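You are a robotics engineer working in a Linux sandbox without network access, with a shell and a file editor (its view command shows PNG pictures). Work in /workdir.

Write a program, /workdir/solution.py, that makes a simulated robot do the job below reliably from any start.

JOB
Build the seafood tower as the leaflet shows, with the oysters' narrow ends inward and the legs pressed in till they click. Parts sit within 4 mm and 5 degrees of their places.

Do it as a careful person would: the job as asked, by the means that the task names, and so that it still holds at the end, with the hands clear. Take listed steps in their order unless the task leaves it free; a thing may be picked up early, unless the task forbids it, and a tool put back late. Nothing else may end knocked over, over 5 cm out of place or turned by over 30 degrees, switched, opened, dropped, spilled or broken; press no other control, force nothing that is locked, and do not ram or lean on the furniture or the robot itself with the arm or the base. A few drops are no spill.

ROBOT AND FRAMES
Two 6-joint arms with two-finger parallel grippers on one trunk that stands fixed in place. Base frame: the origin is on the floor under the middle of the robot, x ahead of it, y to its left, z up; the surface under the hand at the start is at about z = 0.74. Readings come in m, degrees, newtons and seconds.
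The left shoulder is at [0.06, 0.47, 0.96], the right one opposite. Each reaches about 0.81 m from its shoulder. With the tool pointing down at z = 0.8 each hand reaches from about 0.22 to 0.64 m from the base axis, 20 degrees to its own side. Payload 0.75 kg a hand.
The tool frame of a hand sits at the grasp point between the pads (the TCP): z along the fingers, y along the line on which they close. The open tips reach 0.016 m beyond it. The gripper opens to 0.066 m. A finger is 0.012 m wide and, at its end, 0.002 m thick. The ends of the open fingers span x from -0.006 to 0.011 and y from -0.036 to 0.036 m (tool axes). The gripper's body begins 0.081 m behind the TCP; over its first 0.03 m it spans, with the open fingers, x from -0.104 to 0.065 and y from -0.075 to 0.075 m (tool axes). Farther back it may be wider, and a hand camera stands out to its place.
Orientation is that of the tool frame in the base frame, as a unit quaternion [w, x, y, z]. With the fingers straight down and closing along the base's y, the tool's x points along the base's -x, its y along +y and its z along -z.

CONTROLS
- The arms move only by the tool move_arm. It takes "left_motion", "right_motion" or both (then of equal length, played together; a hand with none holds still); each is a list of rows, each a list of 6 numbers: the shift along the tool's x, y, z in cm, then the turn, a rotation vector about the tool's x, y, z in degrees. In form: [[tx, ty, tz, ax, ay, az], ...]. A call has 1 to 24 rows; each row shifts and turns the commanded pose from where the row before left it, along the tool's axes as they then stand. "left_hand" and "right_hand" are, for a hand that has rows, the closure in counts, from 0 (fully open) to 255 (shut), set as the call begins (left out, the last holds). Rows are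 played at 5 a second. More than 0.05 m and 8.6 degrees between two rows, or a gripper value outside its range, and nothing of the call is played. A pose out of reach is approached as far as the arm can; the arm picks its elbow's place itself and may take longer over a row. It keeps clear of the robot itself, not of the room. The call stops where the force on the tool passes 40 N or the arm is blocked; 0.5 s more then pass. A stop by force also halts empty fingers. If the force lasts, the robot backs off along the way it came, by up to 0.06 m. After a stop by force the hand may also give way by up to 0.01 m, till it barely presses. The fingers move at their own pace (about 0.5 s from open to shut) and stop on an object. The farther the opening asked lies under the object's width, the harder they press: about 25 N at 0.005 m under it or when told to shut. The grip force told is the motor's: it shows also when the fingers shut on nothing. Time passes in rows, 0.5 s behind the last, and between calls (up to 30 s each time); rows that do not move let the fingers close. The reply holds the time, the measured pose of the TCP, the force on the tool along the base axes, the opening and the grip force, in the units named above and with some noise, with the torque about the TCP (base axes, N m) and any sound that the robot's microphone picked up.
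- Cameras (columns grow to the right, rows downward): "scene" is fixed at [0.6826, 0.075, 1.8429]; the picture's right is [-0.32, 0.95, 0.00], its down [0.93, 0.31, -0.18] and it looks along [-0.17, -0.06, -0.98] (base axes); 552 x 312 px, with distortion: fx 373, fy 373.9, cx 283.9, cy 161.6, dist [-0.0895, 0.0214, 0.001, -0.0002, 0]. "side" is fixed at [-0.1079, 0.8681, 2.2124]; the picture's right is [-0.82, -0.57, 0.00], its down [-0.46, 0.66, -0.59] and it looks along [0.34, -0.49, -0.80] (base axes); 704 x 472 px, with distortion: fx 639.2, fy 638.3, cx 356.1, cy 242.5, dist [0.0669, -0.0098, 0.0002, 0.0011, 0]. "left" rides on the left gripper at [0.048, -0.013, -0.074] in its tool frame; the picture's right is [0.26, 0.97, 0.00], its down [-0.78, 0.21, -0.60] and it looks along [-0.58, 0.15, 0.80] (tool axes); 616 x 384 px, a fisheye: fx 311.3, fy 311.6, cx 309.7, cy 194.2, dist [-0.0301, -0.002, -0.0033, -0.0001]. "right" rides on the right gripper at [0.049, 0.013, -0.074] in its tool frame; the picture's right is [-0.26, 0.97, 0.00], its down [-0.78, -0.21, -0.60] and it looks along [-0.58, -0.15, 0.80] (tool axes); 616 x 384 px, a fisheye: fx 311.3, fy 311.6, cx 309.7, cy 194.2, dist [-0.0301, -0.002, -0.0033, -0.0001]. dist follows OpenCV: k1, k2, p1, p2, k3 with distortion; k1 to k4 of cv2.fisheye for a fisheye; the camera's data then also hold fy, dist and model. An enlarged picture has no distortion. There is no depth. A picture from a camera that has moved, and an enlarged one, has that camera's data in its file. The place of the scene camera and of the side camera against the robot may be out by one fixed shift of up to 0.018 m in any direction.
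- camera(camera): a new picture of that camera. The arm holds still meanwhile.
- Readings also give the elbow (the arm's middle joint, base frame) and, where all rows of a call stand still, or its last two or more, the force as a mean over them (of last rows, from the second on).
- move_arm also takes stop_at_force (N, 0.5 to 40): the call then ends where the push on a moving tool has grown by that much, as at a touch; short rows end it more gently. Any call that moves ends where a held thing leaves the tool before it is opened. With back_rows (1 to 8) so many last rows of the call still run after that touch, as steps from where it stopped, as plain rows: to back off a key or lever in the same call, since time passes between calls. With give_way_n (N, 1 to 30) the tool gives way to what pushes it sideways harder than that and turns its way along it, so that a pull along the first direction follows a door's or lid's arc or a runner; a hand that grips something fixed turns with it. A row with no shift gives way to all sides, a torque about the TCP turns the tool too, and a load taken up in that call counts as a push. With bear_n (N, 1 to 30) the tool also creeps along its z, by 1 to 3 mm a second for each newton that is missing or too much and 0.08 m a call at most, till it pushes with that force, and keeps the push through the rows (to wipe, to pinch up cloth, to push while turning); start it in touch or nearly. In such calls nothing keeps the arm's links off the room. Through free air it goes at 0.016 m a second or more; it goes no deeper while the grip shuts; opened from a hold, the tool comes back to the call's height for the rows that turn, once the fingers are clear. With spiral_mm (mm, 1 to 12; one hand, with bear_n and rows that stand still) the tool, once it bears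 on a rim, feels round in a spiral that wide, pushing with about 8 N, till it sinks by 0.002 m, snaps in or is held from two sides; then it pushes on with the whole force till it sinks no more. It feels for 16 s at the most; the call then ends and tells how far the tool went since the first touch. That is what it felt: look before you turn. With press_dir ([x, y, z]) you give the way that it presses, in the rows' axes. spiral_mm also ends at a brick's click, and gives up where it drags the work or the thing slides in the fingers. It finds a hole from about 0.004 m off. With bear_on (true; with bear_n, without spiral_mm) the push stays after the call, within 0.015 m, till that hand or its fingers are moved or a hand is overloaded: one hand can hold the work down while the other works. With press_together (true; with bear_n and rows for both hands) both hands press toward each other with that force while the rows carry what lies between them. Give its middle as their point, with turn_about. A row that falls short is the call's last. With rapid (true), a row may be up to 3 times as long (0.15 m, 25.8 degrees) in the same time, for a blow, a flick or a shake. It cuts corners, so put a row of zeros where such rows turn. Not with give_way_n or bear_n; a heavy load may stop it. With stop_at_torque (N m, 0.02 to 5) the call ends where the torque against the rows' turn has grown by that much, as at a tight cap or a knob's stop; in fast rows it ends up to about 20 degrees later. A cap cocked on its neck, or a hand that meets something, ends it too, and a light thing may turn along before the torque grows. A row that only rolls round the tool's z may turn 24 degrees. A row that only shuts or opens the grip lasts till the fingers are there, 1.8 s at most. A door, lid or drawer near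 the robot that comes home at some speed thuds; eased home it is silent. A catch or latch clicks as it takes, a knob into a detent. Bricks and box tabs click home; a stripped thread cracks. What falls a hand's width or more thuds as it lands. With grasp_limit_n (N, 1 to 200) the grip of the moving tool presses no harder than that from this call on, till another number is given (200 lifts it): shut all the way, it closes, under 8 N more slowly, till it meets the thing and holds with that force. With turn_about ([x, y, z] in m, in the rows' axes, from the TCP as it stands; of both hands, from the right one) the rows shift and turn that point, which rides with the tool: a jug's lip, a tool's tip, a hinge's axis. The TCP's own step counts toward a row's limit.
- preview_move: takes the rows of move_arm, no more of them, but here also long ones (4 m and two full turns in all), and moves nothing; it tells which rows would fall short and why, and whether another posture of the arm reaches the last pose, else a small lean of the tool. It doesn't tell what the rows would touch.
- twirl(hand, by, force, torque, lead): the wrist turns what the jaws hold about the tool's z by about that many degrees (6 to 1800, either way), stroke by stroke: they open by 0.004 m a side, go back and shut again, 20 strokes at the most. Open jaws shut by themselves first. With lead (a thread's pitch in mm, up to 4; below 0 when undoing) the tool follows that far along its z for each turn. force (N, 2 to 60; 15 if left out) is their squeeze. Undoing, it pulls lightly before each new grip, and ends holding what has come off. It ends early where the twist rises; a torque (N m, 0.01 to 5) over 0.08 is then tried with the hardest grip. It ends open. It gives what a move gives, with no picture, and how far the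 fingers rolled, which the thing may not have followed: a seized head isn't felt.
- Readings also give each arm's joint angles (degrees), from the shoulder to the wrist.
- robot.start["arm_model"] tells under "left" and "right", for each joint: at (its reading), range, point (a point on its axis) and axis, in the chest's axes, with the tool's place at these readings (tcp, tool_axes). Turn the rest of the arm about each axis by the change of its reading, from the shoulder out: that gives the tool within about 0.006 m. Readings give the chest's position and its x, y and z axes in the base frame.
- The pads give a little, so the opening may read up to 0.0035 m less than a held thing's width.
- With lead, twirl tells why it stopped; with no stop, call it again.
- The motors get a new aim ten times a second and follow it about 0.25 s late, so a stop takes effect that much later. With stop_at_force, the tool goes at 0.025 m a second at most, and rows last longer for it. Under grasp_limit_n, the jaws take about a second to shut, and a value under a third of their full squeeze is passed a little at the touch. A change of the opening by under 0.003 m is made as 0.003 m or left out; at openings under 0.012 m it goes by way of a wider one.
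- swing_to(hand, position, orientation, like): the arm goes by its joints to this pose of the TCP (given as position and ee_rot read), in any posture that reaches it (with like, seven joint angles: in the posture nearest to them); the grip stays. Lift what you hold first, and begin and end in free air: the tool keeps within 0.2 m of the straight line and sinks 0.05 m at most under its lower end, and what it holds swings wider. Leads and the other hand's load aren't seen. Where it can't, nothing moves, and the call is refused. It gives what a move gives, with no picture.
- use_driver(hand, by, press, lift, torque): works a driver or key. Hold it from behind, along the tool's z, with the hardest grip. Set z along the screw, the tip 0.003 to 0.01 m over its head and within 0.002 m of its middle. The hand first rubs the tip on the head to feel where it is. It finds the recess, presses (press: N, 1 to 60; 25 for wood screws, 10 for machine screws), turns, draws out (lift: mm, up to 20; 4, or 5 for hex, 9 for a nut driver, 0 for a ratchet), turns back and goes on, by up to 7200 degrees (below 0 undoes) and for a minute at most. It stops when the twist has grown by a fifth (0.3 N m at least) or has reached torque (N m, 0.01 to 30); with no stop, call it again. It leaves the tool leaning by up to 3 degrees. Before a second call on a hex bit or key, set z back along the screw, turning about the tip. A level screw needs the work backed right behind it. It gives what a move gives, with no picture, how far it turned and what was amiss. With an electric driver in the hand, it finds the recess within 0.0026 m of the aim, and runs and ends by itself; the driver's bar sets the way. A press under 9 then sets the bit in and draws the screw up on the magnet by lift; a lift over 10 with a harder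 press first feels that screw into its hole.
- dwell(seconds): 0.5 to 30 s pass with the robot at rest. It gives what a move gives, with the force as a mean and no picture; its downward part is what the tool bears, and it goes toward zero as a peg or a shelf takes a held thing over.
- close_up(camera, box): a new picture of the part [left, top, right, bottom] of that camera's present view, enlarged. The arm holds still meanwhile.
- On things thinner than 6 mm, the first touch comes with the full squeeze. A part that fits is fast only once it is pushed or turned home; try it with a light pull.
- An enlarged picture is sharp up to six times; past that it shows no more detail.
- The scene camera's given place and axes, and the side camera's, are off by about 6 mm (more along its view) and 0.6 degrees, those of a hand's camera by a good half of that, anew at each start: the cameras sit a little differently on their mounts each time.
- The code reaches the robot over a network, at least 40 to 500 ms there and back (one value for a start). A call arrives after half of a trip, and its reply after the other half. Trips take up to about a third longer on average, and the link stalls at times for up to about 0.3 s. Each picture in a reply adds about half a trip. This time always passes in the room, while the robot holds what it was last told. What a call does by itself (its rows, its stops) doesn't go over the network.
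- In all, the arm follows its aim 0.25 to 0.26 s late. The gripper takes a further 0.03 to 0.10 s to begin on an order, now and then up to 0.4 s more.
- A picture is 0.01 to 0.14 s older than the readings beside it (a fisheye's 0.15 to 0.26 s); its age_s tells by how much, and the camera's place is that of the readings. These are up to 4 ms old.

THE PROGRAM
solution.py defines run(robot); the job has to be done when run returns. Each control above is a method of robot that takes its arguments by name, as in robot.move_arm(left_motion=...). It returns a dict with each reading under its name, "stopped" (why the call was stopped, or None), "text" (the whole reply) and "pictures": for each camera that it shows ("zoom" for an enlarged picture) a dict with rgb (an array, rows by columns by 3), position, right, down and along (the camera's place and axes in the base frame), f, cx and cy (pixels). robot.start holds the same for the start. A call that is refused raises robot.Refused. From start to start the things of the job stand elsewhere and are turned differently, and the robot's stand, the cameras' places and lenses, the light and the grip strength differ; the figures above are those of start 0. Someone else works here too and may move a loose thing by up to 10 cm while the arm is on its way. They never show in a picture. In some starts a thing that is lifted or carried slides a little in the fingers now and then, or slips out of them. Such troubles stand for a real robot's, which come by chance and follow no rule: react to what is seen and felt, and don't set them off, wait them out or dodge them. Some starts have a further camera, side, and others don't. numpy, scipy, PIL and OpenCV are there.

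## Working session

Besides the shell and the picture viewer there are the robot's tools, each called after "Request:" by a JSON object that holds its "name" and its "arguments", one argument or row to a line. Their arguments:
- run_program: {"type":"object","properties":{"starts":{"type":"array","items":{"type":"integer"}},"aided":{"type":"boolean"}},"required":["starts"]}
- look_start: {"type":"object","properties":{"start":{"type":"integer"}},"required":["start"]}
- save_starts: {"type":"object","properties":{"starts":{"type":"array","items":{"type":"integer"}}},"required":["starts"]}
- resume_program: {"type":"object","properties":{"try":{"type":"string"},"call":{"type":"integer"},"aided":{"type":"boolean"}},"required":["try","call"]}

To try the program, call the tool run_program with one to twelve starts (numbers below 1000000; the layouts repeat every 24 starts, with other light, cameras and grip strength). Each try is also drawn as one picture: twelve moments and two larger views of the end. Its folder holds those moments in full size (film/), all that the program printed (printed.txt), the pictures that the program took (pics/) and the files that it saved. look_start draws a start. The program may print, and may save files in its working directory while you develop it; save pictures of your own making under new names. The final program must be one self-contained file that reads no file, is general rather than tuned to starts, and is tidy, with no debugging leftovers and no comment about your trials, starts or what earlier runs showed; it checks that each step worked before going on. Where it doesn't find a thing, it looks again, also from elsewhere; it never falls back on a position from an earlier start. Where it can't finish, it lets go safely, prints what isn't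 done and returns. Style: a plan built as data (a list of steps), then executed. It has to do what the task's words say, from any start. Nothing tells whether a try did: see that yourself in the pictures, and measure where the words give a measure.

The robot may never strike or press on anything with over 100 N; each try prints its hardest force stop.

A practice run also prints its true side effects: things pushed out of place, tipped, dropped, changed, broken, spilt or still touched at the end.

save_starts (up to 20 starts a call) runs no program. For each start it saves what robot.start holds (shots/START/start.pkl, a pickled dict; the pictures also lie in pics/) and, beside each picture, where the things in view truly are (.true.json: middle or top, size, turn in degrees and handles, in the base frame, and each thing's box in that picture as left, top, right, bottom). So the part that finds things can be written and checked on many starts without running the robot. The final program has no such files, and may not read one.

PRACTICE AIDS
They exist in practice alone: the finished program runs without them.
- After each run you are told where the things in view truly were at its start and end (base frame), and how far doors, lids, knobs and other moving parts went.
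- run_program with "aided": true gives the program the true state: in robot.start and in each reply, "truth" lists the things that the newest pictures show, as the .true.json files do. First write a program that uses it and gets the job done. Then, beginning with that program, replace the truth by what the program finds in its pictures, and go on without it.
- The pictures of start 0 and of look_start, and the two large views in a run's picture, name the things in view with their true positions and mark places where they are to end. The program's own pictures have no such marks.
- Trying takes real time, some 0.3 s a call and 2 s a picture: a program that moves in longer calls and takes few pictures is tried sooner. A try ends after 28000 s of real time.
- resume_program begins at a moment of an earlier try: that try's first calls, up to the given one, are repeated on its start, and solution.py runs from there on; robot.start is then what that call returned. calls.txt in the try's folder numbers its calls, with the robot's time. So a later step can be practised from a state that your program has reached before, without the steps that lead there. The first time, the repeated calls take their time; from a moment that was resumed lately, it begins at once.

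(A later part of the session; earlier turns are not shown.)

View /workdir/viz/a.png

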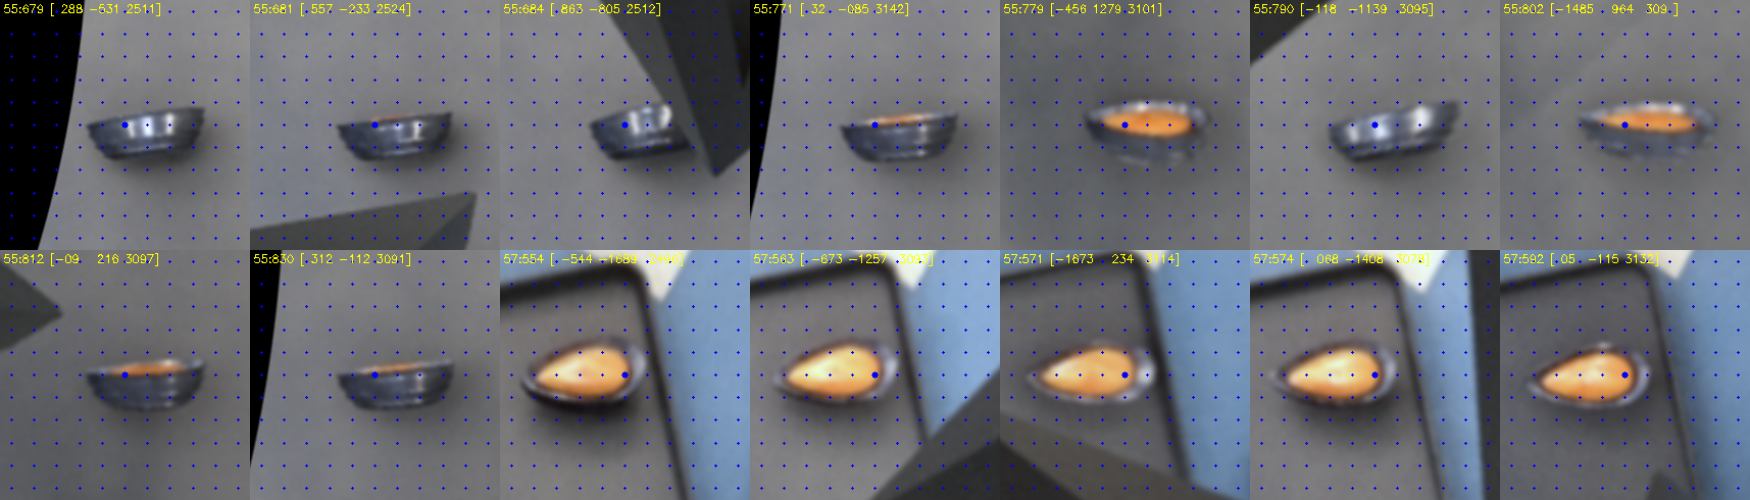

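```bash
cd /workdir/dev; wc -l src/*; cat build.sh; cat src/p1_core.py
```

```text
   172 src/p1_core.py
   326 src/p2_fit.py
    91 src/p3_models.py
   201 src/p4_arm.py
   201 src/p5_room.py
   349 src/p6_job.py
   390 src/p7_job.py
    99 src/rec.py
     8 src/x_a.py
     1 src/x_all.py
    25 src/x_b.py
    27 src/x_leg.py
    41 src/x_leg2.py
    16 src/x_leg3.py
    33 src/x_leg4.py
    49 src/x_leg5.py
    14 src/x_n.py
    26 src/x_tip.py
     1 src/x_top.py
    27 src/x_views.py
  2097 total
#!/bin/bash
# usage: build.sh x_name [run_dir state_name]
cd /workdir/dev/src
cat p1_core.py p2_fit.py p3_models.py p4_arm.py p5_room.py p6_job.py p7_job.py rec.py > /workdir/solution.py
if [ -n "$2" ]; then python - "$2" "$3" >> /workdir/solution.py <<'P'
import sys,pickle,base64,zlib
st=[o for n,k,o in pickle.load(open(f'/workdir/runs/{sys.argv[1]}/log.pkl','rb')) if n=='state' and str(k)==sys.argv[2]][0]
print(f"STATE = pickle.loads(zlib.decompress(base64.b64decode({base64.b64encode(zlib.compress(pickle.dumps(st)))!r})))")
print('resume at call',st['call'],file=sys.stderr)
P
fi
cat $1.py >> /workdir/solution.py
python -c "exec(open('/workdir/solution.py').read())"
"""Builds the seafood tower of the leaflet with two soft-jointed arms and their hand cameras."""
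import copy
from functools import cache, cached_property

import cv2
import numpy as np
from scipy.interpolate import CubicSpline
from scipy.optimize import least_squares
from scipy.spatial.transform import Rotation

MM = 0.001
DEG = np.pi / 180
HANDS = ("left", "right")
UP = np.array([0.0, 0.0, 1.0])


class Trouble(Exception):
    """A step went wrong in a way that looking again may mend."""


class Missing(Trouble):
    """A part was looked for all over the table in vain."""


class Cramped(Trouble):
    """A move came too near the robot's own body."""


# ---------------------------------------------------------------- geometry

def spin(vector):
    return cv2.Rodrigues(np.asarray(vector, float))[0]


def turn_of(rotation):
    return Rotation.from_matrix(rotation).as_rotvec()


def rot_x(angle):
    return spin([angle, 0, 0])


def rot_y(angle):
    return spin([0, angle, 0])


def rot_z(angle):
    return spin([0, 0, angle])


def pose(position=(0, 0, 0), rotation=np.eye(3)):
    matrix = np.eye(4)
    matrix[:3, :3], matrix[:3, 3] = rotation, position
    return matrix


def flat(x, y, z, yaw=0.0):
    return pose((x, y, z), rot_z(yaw))


def inverse(frame):
    return pose(-frame[:3, :3].T @ frame[:3, 3], frame[:3, :3].T)


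def carry(frame, points):
    return np.asarray(points) @ frame[:3, :3].T + frame[:3, 3]


def shifted(frame, shift):
    return pose(frame[:3, 3] + shift, frame[:3, :3])


def raised(frame, height):
    return shifted(frame, height * UP)


def yaw_of(frame):
    return np.arctan2(frame[1, 0] - frame[0, 1], frame[0, 0] + frame[1, 1])


def tilt_of(frame):
    return np.arccos(np.clip(frame[2, 2], -1, 1))


def turn_between(a, b):
    return np.arccos(np.clip(((a[..., :3, :3] * b[..., :3, :3]).sum((-1, -2)) - 1) / 2, -1, 1))


def levelled(frame):
    return flat(*frame[:3, 3], yaw_of(frame))


def apart(a, b):
    return np.linalg.norm(a[:2, 3] - b[:2, 3])


def wrap(angle, period=2 * np.pi):
    return (angle + period / 2) % period - period / 2


def unit(vectors):
    return vectors / (np.linalg.norm(vectors, axis=-1, keepdims=True) + 1e-12)


def downward(heading, pitch=0.0, roll=0.0):
    """Fingers down, then tipped by pitch toward the heading and by roll across it."""
    return rot_z(heading) @ rot_x(roll) @ rot_y(-pitch) @ np.diag([-1.0, 1.0, -1.0])


# ---------------------------------------------------------------- kinematics

UPPER_ARM, FOREARM, HAND_LENGTH = np.hypot(0.3, 0.06), 0.3, 0.1997
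ELBOW_OFFSET = np.arctan2(0.06, 0.3)
SHOULDER = {"left": np.array([0.06, 0.47, 0.96]), "right": np.array([0.06, -0.47, 0.96])}
SIDE = {"left": 1, "right": -1}
JOINT_LOW = np.array([-170, -100, 24, -170, 10, -170]) * DEG
JOINT_HIGH = np.array([170, 70, 152, 170, 124, 170]) * DEG
LONGEST_REACH = 0.599


def forward(hand, joints):
    """Tool pose for joint angles (both arms counted in the right arm's senses)."""
    waist = rot_z(joints[0])
    elbow = SHOULDER[hand] + waist @ rot_y(joints[1] + ELBOW_OFFSET)[:, 2] * UPPER_ARM
    forearm = waist @ rot_y(joints[1] + joints[2])
    tool = forearm @ rot_z(joints[3]) @ rot_y(joints[4]) @ rot_z(joints[5])
    return pose(elbow + forearm[:, 2] * FOREARM + tool[:, 2] * HAND_LENGTH, tool)


def wrist_of(tools):
    return tools[..., :3, 3] - tools[..., :3, 2] * HAND_LENGTH


def joints_for(hand, tools):
    """Joint angles for one or many tool poses; beyond reach the elbow comes out straight."""
    wrist = wrist_of(tools) - SHOULDER[hand]
    cosine = ((wrist ** 2).sum(-1) - UPPER_ARM ** 2 - FOREARM ** 2) / (2 * UPPER_ARM * FOREARM)
    bend = np.arccos(np.clip(cosine, -1, 1))
    waist = np.arctan2(wrist[..., 1], wrist[..., 0])
    lean = (np.arctan2(np.hypot(wrist[..., 0], wrist[..., 1]), wrist[..., 2])
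            - np.arctan2(FOREARM * np.sin(bend), UPPER_ARM + FOREARM * np.cos(bend)))
    cw, sw, cf, sf = np.cos(waist), np.sin(waist), np.cos(lean + bend), np.sin(lean + bend)
    back = np.stack([np.stack([cw * cf, sw * cf, -sf], -1), np.stack([-sw, cw, 0 * cw], -1),
                     np.stack([cw * sf, sw * sf, cf], -1)], -2)
    m = back @ tools[..., :3, :3]
    return np.stack([waist, lean - ELBOW_OFFSET, bend + ELBOW_OFFSET, np.arctan2(m[..., 1, 2], m[..., 0, 2]),
                     np.arccos(np.clip(m[..., 2, 2], -1, 1)), np.arctan2(m[..., 2, 1], -m[..., 2, 0])], -1)


def bearing(hand, point):
    return np.arctan2(point[1] - SHOULDER[hand][1], point[0] - SHOULDER[hand][0])


def eased(count):
    """Parts of a way after each step, for so many steps at full speed and a gentle start and end."""
    speeds = np.minimum(np.minimum(np.arange(count + 2) + 1, np.arange(count + 2)[::-1] + 1), 3)
    return np.cumsum(speeds) / speeds.sum()


def glide(start, end, step):
    """Poses from start to end; the wrist goes straight and the turn is about the vertical."""
    change = end[:3, :3] @ start[:3, :3].T
    swing = yaw_of(change)
    tip = turn_of(rot_z(-swing) @ change)
    length = max(np.linalg.norm(end[:3, 3] - start[:3, 3]), np.linalg.norm(wrist_of(end) - wrist_of(start)))
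    length += abs(swing) * HAND_LENGTH * np.hypot(*start[:2, 2])
    poses = []
    for share in eased(int(np.hypot(length / step, np.hypot(swing, np.linalg.norm(tip)) / (7 * DEG))) + 1):
        rotation = rot_z(swing * share) @ spin(tip * share) @ start[:3, :3]
        wrist = wrist_of(start) * (1 - share) + wrist_of(end) * share
        poses.append(pose(wrist + rotation[:, 2] * HAND_LENGTH, rotation))
    return poses
```

```bash
cd /workdir/dev; cat src/p2_fit.py
```

```text
# ---------------------------------------------------------------- cameras

class View:
    """A picture with its lens, the pose of its camera, and a mask of what is open to view."""

    def __init__(self, picture, balance):
        u, _, vt = np.linalg.svd(np.array([picture["right"], picture["down"], picture["along"]], float).T)
        self.frame = pose(picture["position"], u @ vt)
        self.focal = np.array([picture["f"], picture.get("fy", picture["f"])], float)
        self.centre = np.array([picture["cx"], picture["cy"]], float)
        self.dist, self.fisheye = picture.get("dist"), picture.get("model") == "fisheye"
        self.image = cv2.GaussianBlur((picture["rgb"] * balance).astype(np.float32), (0, 0), 0.7)
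        self.clear = np.ones(self.image.shape[:2], np.float32)

    def pixels(self, points):
        """Pixels of points given in the camera's frame."""
        k = self.dist
        if self.fisheye:
            radius = np.hypot(points[..., 0], points[..., 1]) + 1e-12
            angle = np.arctan2(radius, points[..., 2])
            t = angle * angle
            xy = points[..., :2] * (angle * (1 + t * (k[0] + t * (k[1] + t * (k[2] + t * k[3])))) / radius)[..., None]
        else:
            xy = points[..., :2] / np.maximum(points[..., 2:], 1e-3)
            if k is not None:
                x, y = xy[..., 0], xy[..., 1]
                t = np.minimum(x * x + y * y, 2.0)
                gain = 1 + t * (k[0] + t * (k[1] + t * k[4]))
                xy = np.stack([x * gain + 2 * k[2] * x * y + k[3] * (t + 2 * x * x),
                               y * gain + k[2] * (t + 2 * y * y) + 2 * k[3] * x * y], -1)
        return xy * self.focal + self.centre

    def project(self, points):
        return self.pixels(carry(inverse(self.frame), points))

    def on_plane(self, centre, half, step):
        """The picture as seen from straight above on a level square: colours, mask and the points."""
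        line = np.arange(-int(half / step), int(half / step) + 1) * step
        x, y = np.meshgrid(centre[0] + line, centre[1] + line)
        points = np.stack([x, y, np.full_like(x, centre[2])], -1)
        uv = self.project(points)
        blur = 0.4 * step * self.focal[0] / np.linalg.norm(self.frame[:3, 3] - centre)
        image = cv2.GaussianBlur(self.image, (0, 0), blur) if blur > 0.6 else self.image
        return sample(image, uv), sample(self.clear, uv) > 0.5, points

    def seen_at(self, frame):
        view = copy.copy(self)
        view.frame = frame
        return view

    def without(self, bodies):
        """The same view with these convex bodies (sets of points) masked out."""
        view = copy.copy(self)
        view.clear = self.clear.copy()
        share = np.linspace(0, 1, 12)[None, :, None]
        for body in bodies:
            local = carry(inverse(self.frame), body)
            local = local[local[:, 2] > 3 * MM]
            if len(local) > 2:
                corners = cv2.convexHull((local[:, :2] / local[:, 2:]).astype(np.float32))[:, 0]
                corners = unit(np.c_[corners, np.ones(len(corners))])
                border = (corners[:, None] * (1 - share) + np.roll(corners, -1, 0)[:, None] * share).reshape(-1, 3)
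                cv2.fillPoly(view.clear, [np.clip(self.pixels(border), -5000, 5000).round().astype(np.int32)], 0)
        return view


def white_balance(rgb):
    """Gains that make the nearly grey parts of a picture grey."""
    pixels = rgb[::2, ::2].reshape(-1, 3).astype(float)
    pixels = pixels[(pixels.min(1) > 60) & (pixels.max(1) < 245)]
    gain = np.ones(3)
    for width in (0.25, 0.2, 0.15, 0.1):
        red, yellow = tint(pixels * gain)
        grey = pixels[(np.abs(red) < 0.6 * width) & (np.abs(yellow) < width)]
        if len(grey) > 100:
            gain = np.median(grey.mean(1, keepdims=True) / grey, axis=0)
    return gain


def sample(image, uv):
    uv = uv.astype(np.float32)
    return cv2.remap(image, uv[..., 0], uv[..., 1], cv2.INTER_LINEAR, borderValue=0)


def tint(rgb):
    """How red (against green) and how yellow (against blue) colours are, whatever their brightness."""
    red, green, blue = rgb[..., 0], rgb[..., 1], rgb[..., 2]
    level = (red + green + blue) / 3 + 6
    return (red - green) / level, ((red + green) / 2 - blue) / level


# Colours as ranges of (redness, yellowness).
COLOURS = {
    "any": (-9, 9, -9, 9), "grey": (-0.13, 0.13, -0.2, 0.2), "weed": (-0.45, 0.02, 0.07, 1.2),
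    "counter": (-0.8, -0.05, -1.4, -0.2), "meat": (-0.06, 0.2, -0.03, 0.55), "shell": (-0.12, 0.16, -0.2, 0.4),
    "prawn": (0.14, 2, 0.05, 1.3), "mussel": (0.02, 1.1, 0.14, 1.2), "lemon": (-0.1, 0.3, 0.14, 1.6),
    "pith": (-0.12, 0.2, -0.05, 0.7), "sauce": (0.18, 1.2, -0.2, 0.5), "brass": (0.04, 0.9, 0.35, 1.7),
    "rod": (-0.1, 0.9, 0.15, 1.7), "dull": (-9, 0.3, -9, 0.35),
}
# Edges as (weights of R, G, B for a level that drops outward, colour inside, colour outside, least contrast).
EDGES = {
    "bed": ((0, 0, -1), "weed", "any", 0.2), "rim": ((1, 0, -1), "grey", "counter", 0.15),
    "light": ((0.33, 0.33, 0.33), "shell", "any", 0.12), "dark": ((-0.33, -0.33, -0.33), "any", "any", 0.15),
    "meat": ((0.5, 0.5, 0), "meat", "shell", 0.12), "mantle": ((-0.33, -0.33, -0.33), "shell", "shell", 0.12),
    "prawn": ((1, -0.5, -0.5), "prawn", "any", 0.15), "mussel": ((1, 0.2, -0.8), "mussel", "dull", 0.3),
    "peel": ((0.55, 0.55, -0.8), "lemon", "any", 0.18),
    "pith": ((0, 0, 1), "pith", "lemon", 0.1), "sauce": ((1, -1, 0), "sauce", "any", 0.12),
    "steel": ((0.33, 0.33, 0.33), "grey", "any", 0.12), "lip": ((-0.33, -0.33, -0.33), "any", "grey", 0.12),
    "brass": ((0.7, 0.3, -1), "brass", "any", 0.25), "rod": ((0.7, 0.3, -1), "rod", "any", 0.15),
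}


def is_colour(rgb, name):
    red, yellow = tint(rgb)
    low_red, high_red, low_yellow, high_yellow = COLOURS[name]
    return (red > low_red) & (red < high_red) & (yellow > low_yellow) & (yellow < high_yellow)


def is_edge(inner, outer, edge):
    weights, inner_colour, outer_colour, least = EDGES[edge]
    contrast = (inner - outer) @ np.array(weights, np.float32) / ((inner + outer).mean(-1) / 2 + 10)
    glare = inner_colour in ("lemon", "mussel") and (inner.min(-1) > 170) & (outer.max(-1) < 0.6 * inner.min(-1))
    dark = outer_colour == "dull" and outer.max(-1) < 0.62 * inner.max(-1)
    return (contrast > least) & (is_colour(inner, inner_colour) | glare) & (is_colour(outer, outer_colour) | dark)


# ---------------------------------------------------------------- fitting outlines to pictures

GLOW = 0.8


class Ring:
    """A closed edge that runs anticlockwise. It shows while the camera's outward slope is within limits,
    and no farther off than within."""

    def __init__(self, edge, points, slopes=(-9, 9), within=9):
        self.edge, self.points, self.slopes, self.within = edge, np.asarray(points, float), slopes, within
        self.along = unit(np.roll(self.points, -1, 0) - np.roll(self.points, 1, 0))
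        self.out = unit(np.cross(self.along, UP))

    def seen_from(self, eye):
        sight = eye - self.points
        slope = (sight * self.out).sum(1) / np.maximum(sight[:, 2], 1e-6)
        shown = (slope > self.slopes[0]) & (slope < self.slopes[1]) & (np.linalg.norm(eye) < self.within)
        return self.points[shown], self.along[shown], self.out[shown]


class Tube:
    """A round body along a spine; its edges are its two sides as the camera sees them."""

    def __init__(self, edge, spine, radii):
        self.edge, self.points = edge, np.asarray(spine, float)
        self.radii = np.broadcast_to(radii, len(self.points))[:, None]
        self.along = unit(np.gradient(self.points, axis=0))

    def seen_from(self, eye):
        sight = eye - self.points
        side = np.cross(self.along, sight)
        distance = np.linalg.norm(side, axis=1, keepdims=True)
        shown = distance[:, 0] > np.maximum(0.25 * np.linalg.norm(sight, axis=1), 2 * self.radii[:, 0])
        side, share = unit(side), np.minimum(self.radii / (distance + 1e-9), 1)
        near = np.cross(side, self.along) * share
        out = np.vstack([(near + sign * side * np.sqrt(1 - share ** 2))[shown] for sign in (1, -1)])
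        both = np.tile(np.flatnonzero(shown), 2)
        return self.points[both] + out * self.radii[both], self.along[both], out


class Hull:
    """A convex body; its edge is its outline as the camera sees it."""

    def __init__(self, edge, body):
        self.edge, self.body = edge, body
        self.points, self.along, self.out = self.seen_from(9 * UP)

    def seen_from(self, eye):
        ahead = unit(self.body.mean(0) - eye)
        across = unit(np.cross(ahead, [1, 0.01, 0]))
        sight = (self.body - eye) / ((self.body - eye) @ ahead)[:, None]
        loop = cv2.convexHull((sight @ np.c_[across, np.cross(ahead, across)]).astype(np.float32), returnPoints=False)
        loop = np.r_[loop[:, 0], loop[0]]
        run = np.r_[0, np.cumsum(np.linalg.norm(np.diff(sight[loop], axis=0), axis=1))]
        points = np.stack([np.interp(np.arange(48) / 48 * run[-1], run, values) for values in self.body[loop].T], 1)
        along = unit(np.roll(points, -1, 0) - np.roll(points, 1, 0))
        return points, along, unit(np.cross(along, ahead))


class Line:
    """A straight edge with the direction that leads out of the body."""

    def __init__(self, edge, start, end, out, count):
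        self.edge, self.points = edge, np.linspace(start, end, count)
        self.along = np.tile(unit(np.subtract(end, start)), (count, 1))
        self.out = np.tile(out, (count, 1))

    def seen_from(self, eye):
        return self.points, self.along, self.out


def oval(x, y, z, length, width=None, taper=0.0, yaw=0.0, count=32):
    """Points of a level egg curve, given in mm; taper widens its front and narrows its back."""
    t = np.arange(count) * 2 * np.pi / count
    curve = np.c_[x + length * np.cos(t), y + (width or length) * np.sin(t) * (1 + taper * np.cos(t)), z + 0 * t]
    return curve @ rot_z(yaw).T * MM


def find_edges(view, outline, frame, reach):
    """Looks across an outline for its edges. Gives points, their edges' pixels, normals, pixels per metre and
    contrasts, and for every point that faces the camera whether it was open to view."""
    local = inverse(view.frame) @ frame
    eye = inverse(local)[:3, 3]
    pieces = [(piece.edge, *piece.seen_from(eye)) for piece in outline]
    kinds = np.concatenate([[edge] * len(points) for edge, points, _, _ in pieces])
    points, along, out = (np.vstack([piece[i] for piece in pieces]) for i in (1, 2, 3))
    if not len(points):
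        return points, points[:, :2], points[:, :2], points[:, 0], points[:, 0], []
    inside = carry(local, points)
    uv = view.pixels(inside)
    tangent = view.pixels(carry(local, points + 1e-4 * along)) - uv
    normal = unit(np.c_[tangent[:, 1], -tangent[:, 0]])
    normal *= np.sign(((view.pixels(carry(local, points + 1e-4 * out)) - uv) * normal).sum(1))[:, None]
    scale = view.focal[0] / np.linalg.norm(inside, axis=1)
    span = np.clip(reach * scale, 2.5, 30)
    steps = np.arange(-np.ceil(span.max()) - 2.5, np.ceil(span.max()) + 2.6, 0.5)
    track = uv[:, None] + normal[:, None] * steps[:, None]
    sideways = 0.8 * unit(tangent)[:, None]
    colours = (sample(view.image, track + sideways) + sample(view.image, track - sideways)) / 2
    clear = sample(view.clear, track) > 0.99
    clear = clear[:, :-10] & clear[:, 10:] & (inside[:, 2:] > 0.01)
    steps, inner, outer = steps[5:-5], colours[:, :-10], colours[:, 10:]
    slope, score = np.zeros((2, *clear.shape))
    for edge in set(kinds):
        rows = kinds == edge
        level = colours[rows] @ np.array(EDGES[edge][0], np.float32)
        slope[rows] = level[:, 3:-7] - level[:, 7:-3]
        brightness = (inner[rows] + outer[rows]).mean(-1) / 2 + 10
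        score[rows] = np.sqrt(np.maximum(slope[rows], 0) / brightness) * is_edge(inner[rows], outer[rows], edge)
    peak = np.zeros_like(clear)
    peak[:, 1:-1] = (slope[:, 1:-1] >= slope[:, :-2]) & (slope[:, 1:-1] > slope[:, 2:])
    score *= clear * peak * (np.abs(steps) <= span[:, None]) * np.exp(-0.6 * (steps / span[:, None]) ** 2)
    rows = np.flatnonzero(score.max(1) > 0)
    best = score[rows].argmax(1)
    before, at, after = slope[rows, best - 1], slope[rows, best], slope[rows, best + 1]
    offset = steps[best] + 0.25 * (before - after) / (before - 2 * at + after - 1e-9)
    inner, outer = inner[rows, best].mean(-1), outer[rows, best].mean(-1)
    return (points[rows], uv[rows] + normal[rows] * offset[:, None], normal[rows], scale[rows],
            (inner - outer) / (inner + outer + 20), clear[:, len(steps) // 2])


class Fit:
    """The pose at which an outline best matches pictures, held near a guess by slack (the likely error
    along and about the guess's axes, at the pivot). A seventh unknown is how far bright things glow over
    their edges. Of the outline's points so many are open to view and so many matched; shown and share give
    the same as parts, of the outline and of what is open."""

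    def __init__(self, views, outline, guess, slack, reach=6 * MM, pivot=np.zeros(3)):
        def moved(change):
            turn = spin(change[3:6])
            return guess @ pose(change[:3] + pivot - turn @ pivot, turn)

        self.frame, change = guess, np.zeros(7)
        slack = np.r_[np.array(slack[:3]) * MM, np.array(slack[3:]) * DEG, GLOW]
        reaches = [reach]
        while reaches[-1] > 1.3 * MM:
            reaches.append(reaches[-1] * 0.62)
        for reach in reaches + reaches[-1:]:
            found = [(view, *find_edges(view, outline, self.frame, reach)) for view in views]
            scale = np.concatenate([f[4] for f in found])
            width = np.maximum(reach * scale / 2.5, 1.0)

            def misses(change):
                frame = moved(change)
                return np.concatenate([((view.project(carry(frame, points)) - uv) * normal).sum(1) + change[6] * contrast
                                       for view, points, uv, normal, _, contrast, _ in found])

            miss = misses(change)
            slopes = np.stack([(misses(change + 1e-5 * axis) - miss) / 1e-5 for axis in np.eye(7)], 1)
            for _ in range(4):
                weight = 1 / (1 + (miss / width) ** 2) ** 2 / (1.5 * width) ** 2
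                certainty = slopes.T @ (slopes * weight[:, None]) + np.diag(slack ** -2)
                step = -np.linalg.solve(certainty, slopes.T @ (weight * miss) + change / slack ** 2)
                change, miss = change + step, miss + slopes @ step
            self.frame = moved(change)
        self.glow = change[6]  # dev
        self.matched = int((np.abs(miss) < np.maximum(1.2, 0.7 * MM * scale)).sum())
        shown = np.concatenate([f[6] for f in found])
        self.open = int(shown.sum())
        self.shown, self.share = self.open / max(len(shown), 1), self.matched / max(self.open, 1)

    def good(self, share=0.5, matched=20):
        return self.share >= share and self.matched >= matched


def search(view, outline, centre, half, yaws, step, count):
    """Likely poses of a flat outline whose foot is level with centre: the best few, each with its score."""
    height = np.mean([piece.points[:, 2].mean() for piece in outline])
    image, clear, points = view.on_plane(centre + height * UP, half, step)
    size = len(image)
    margin = int(max(np.abs(piece.points[:, :2]).max() for piece in outline) * 1.5 / step) + 2
    grid = np.stack(np.meshgrid(np.arange(size), np.arange(size)), -1)
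    votes = {}
    for sector in range(16):
        across = 1.1 * np.array([np.cos(sector * np.pi / 8), np.sin(sector * np.pi / 8)])
        inner, outer = sample(image, grid - across), sample(image, grid + across)
        for edge in {piece.edge for piece in outline}:
            shown = (is_edge(inner, outer, edge) & clear).astype(np.uint8)
            votes[edge, sector] = np.pad(cv2.dilate(shown, np.ones((2, 2), np.uint8)), margin)
    best, best_yaw = np.zeros((2, size, size), np.float32)
    for yaw in yaws:
        score = np.zeros((size, size), np.uint16)
        for piece in outline:
            cells = np.round(piece.points @ rot_z(yaw).T / step + 0.5).astype(int) + margin
            sectors = np.round((np.arctan2(piece.out[:, 1], piece.out[:, 0]) + yaw) * 8 / np.pi).astype(int) % 16
            for (column, row, _), sector in zip(cells, sectors):
                score += votes[piece.edge, sector][row:row + size, column:column + size]
        score = cv2.GaussianBlur(score.astype(np.float32), (0, 0), 0.7)
        best_yaw[score > best] = yaw
        best = np.maximum(best, score)
    best /= sum(len(piece.points) for piece in outline)
    found = []
    for _ in range(count):
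        row, column = np.unravel_index(best.argmax(), best.shape)
        found.append((best[row, column], flat(*points[row, column, :2], centre[2], best_yaw[row, column])))
        cv2.circle(best, (int(column), int(row)), margin // 3 + 2, 0, -1)
    return found
```

```bash
cd /workdir/dev; cat src/p3_models.py
```

```text
# ---------------------------------------------------------------- the parts (sizes in mm, origin under the middle)

THIRDS = np.arange(3) * 120 * DEG
SIXTHS = (np.arange(6) * 60 + 30) * DEG
ROUND = np.arange(24) * 15 * DEG


def upright(x, y, low, high, count, yaw=0.0):
    return np.c_[np.full(count, x), np.full(count, y), np.linspace(low, high, count)] @ rot_z(yaw).T * MM


def solid(low, high, length, width=None, taper=0.0, x=0.0, yaw=0.0):
    """Corners of an upright prism on an egg curve."""
    count = 12 if length < 50 else 36
    return np.vstack([oval(x, 0, z, length, width, taper, yaw, count) for z in (low, high)])


class Kind:
    """What a part looks like and how it is taken.

    face: its flat edges, by which it is searched for; sides: further edges; solids: the room it takes;
    period: the turn after which it looks the same (0: round); grain: the size of its details;
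    sure: the share of matched outline that tells it from other things; holds: the ways to take it (heading
    of the hand, grip point, width, cost); force: of the grip; depth: how far it slides into or over its mate."""

    def __init__(self, name, face, sides, solids, period, grain, sure=0.7, holds=(), force=0, depth=0):
        self.name, self.face, self.outline, self.solids = name, face, face + sides, solids
        self.period, self.grain, self.depth = period * DEG, grain * MM, depth * MM
        self.sure, self.holds, self.force = sure, holds, force
        self.turns = np.arange(0, 359, period) * DEG if period else ROUND
        self.radius = max(np.linalg.norm(body[:, :2], axis=1).max() for body in solids)


def holds(grip, width, headings=range(0, 180, 15), cost=0):
    return [(heading + flip, np.array(grip) * MM, width * MM, cost) for heading in headings for flip in (0, 180)]


PRAWN_SPINE = CubicSpline(range(6), [(17.1, -5, 7.5), (12.5, 5.3, 8.1), (1, 9.3, 7.8), (-12.7, 7.7, 6.8),
                                     (-20.7, 0, 5), (-14.6, -11.6, 3.1)])(np.linspace(0, 5, 24)) * MM
PRAWN_BODY = Tube("prawn", PRAWN_SPINE * [1, 1, 0] + 8.5 * MM * UP, PRAWN_SPINE[:, 2])
PRAWN_SIDES = PRAWN_BODY.seen_from(9 * UP)[0].reshape(2, -1, 3)

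PLATTER = Kind(
    "platter",
    [Ring("bed", oval(95, 0, 20, 38.3, 24.4, yaw=yaw, count=24)) for yaw in SIXTHS]
    + [Ring("bed", oval(-112, 0, 20, 22.5, yaw=yaw, count=20)) for yaw in THIRDS]
    + [Ring("bed", oval(0, 0, 20, 27.9, count=24))],
    [Ring("steel", oval(0, 0, 30.3, 150, count=120), (-9, 0.3))]
    + [Ring("brass", oval(103, 0, 40, 9.7, yaw=yaw, count=16), (-9, 0)) for yaw in THIRDS]
    + [Tube("brass", upright(103, 0, 27, 37, 4, yaw), 9.5 * MM) for yaw in THIRDS],
    [solid(0, 30, 150), solid(0, 20, 141)] + [solid(20, 40, 10, x=103, yaw=yaw) for yaw in THIRDS], period=120, grain=4)
DISH = Kind(
    "small dish",
    [Ring("bed", oval(51, 0, 10.5, 30.5, 23.6, yaw=yaw, count=24)) for yaw in THIRDS]
    + [Ring("bed", oval(-51, 0, 10.5, 28.5, 15.6, yaw=yaw, count=24)) for yaw in THIRDS],
    [Ring("steel", oval(0, 0, 20.8, 90.1, count=72), (-9, 0.3))]
    + [Ring("brass", oval(103, 0, 18.6, 10.6, yaw=yaw, count=16), (-9, 0.1)) for yaw in THIRDS],
    [solid(0, 11, 90), solid(11, 66, 10.5)] + [solid(11, 19, 11, x=103, yaw=yaw) for yaw in THIRDS],
    period=120, grain=3, holds=holds((0, 0, 60), 20), force=200, depth=14)
LEG = Kind(
    "leg", [Ring("brass", oval(0, 0, 127, 7.25, count=48), (-9, 0.03))],
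    [Tube("rod", upright(0, 0, 25, 120, 20), 7 * MM), Tube("brass", upright(0, 0, 132, 137, 3), 3.6 * MM)],
    [solid(0, 142, 7)], period=0, grain=1.5, holds=holds((0, 0, 72), 14), force=200, depth=20)
LEG_SHOULDER = 127 * MM * UP
LEG_FOOT = [Ring("rod", oval(0, 0, 1.2, 4.9, count=24), (0.05, 9)), Ring("rod", oval(0, 0, 20, 7, count=24), (0.02, 9)),
            Tube("rod", upright(0, 0, 1.5, 5, 3), 4.9 * MM), Tube("rod", upright(0, 0, 21, 70, 20), 7 * MM)]
POT = Kind(
    "sauce pot", [Ring("sauce", oval(0, 0, 27, 22.3), (-9, 0))],
    [Ring("steel", oval(0, 0, 34, 25.2), (-9, 0)), Ring("sauce", oval(0, 0, 34, 21.8), (0.3, 9))],
    [solid(0, 34, 25)], period=0, grain=3, sure=0.8, holds=holds((0, 0, 28), 50), force=15)
LEMON = Kind(
    "lemon half", [Ring("peel", oval(0, 0, 23, 22.9, count=48), (-9, 0.25))],
    [Ring("pith", oval(0, 0, 23, 21.3), within=0.16)],
    [solid(0, 23, 23)], period=0, grain=2, sure=0.85, holds=holds((0, 0, 27), 46), force=5)
OYSTER = Kind(
    "oyster",
    [Ring("meat", oval(-0.2, 0, 19.5, 25.9, 15.1, 0.356), (-0.8, 9)),
     Ring("mantle", oval(0, 0, 18.1, 30.1, 18.1, 0.331), (-9, 0.5)),
     Ring("light", oval(0, 0, 22, 37.5, 21.8, 0.366), (-9, 0.25))], [],
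    [solid(0, 22, 38, 22.5, 0.36)], period=360, grain=1.5, holds=holds((7, 0, 25), 45, [0]), force=10)
MUSSEL = Kind(
    "mussel", [Ring("mussel", oval(-0.4, 0, 15.7, 19.2, 9.1, 0.353, count=60), (-0.8, 9))], [],
    [solid(0, 18, 27.5, 13, 0.4)], period=360, grain=1.5, sure=0.88, force=8,
    holds=holds((5, 0, 19), 27, [0]) + holds((4, 0, 19), 36, [-20, 20], 90) + holds((0, 0, 20), 55, [75, 90, 105], 120)
    + holds((2, 0, 20), 48, [-55, -38, 38, 55], 200))
PRAWN = Kind(
    "prawn", [Ring("prawn", np.vstack([PRAWN_SIDES[0], PRAWN_SIDES[1][::-1]]), (0, 0))], [PRAWN_BODY],
    [solid(0, 16, 27, 18)], period=360, grain=1.5, sure=0.75, force=5,
    holds=holds((0, 1.5, 17.5), 32, [3]) + holds((0, 0, 17.5), 52, [90], 60))
```

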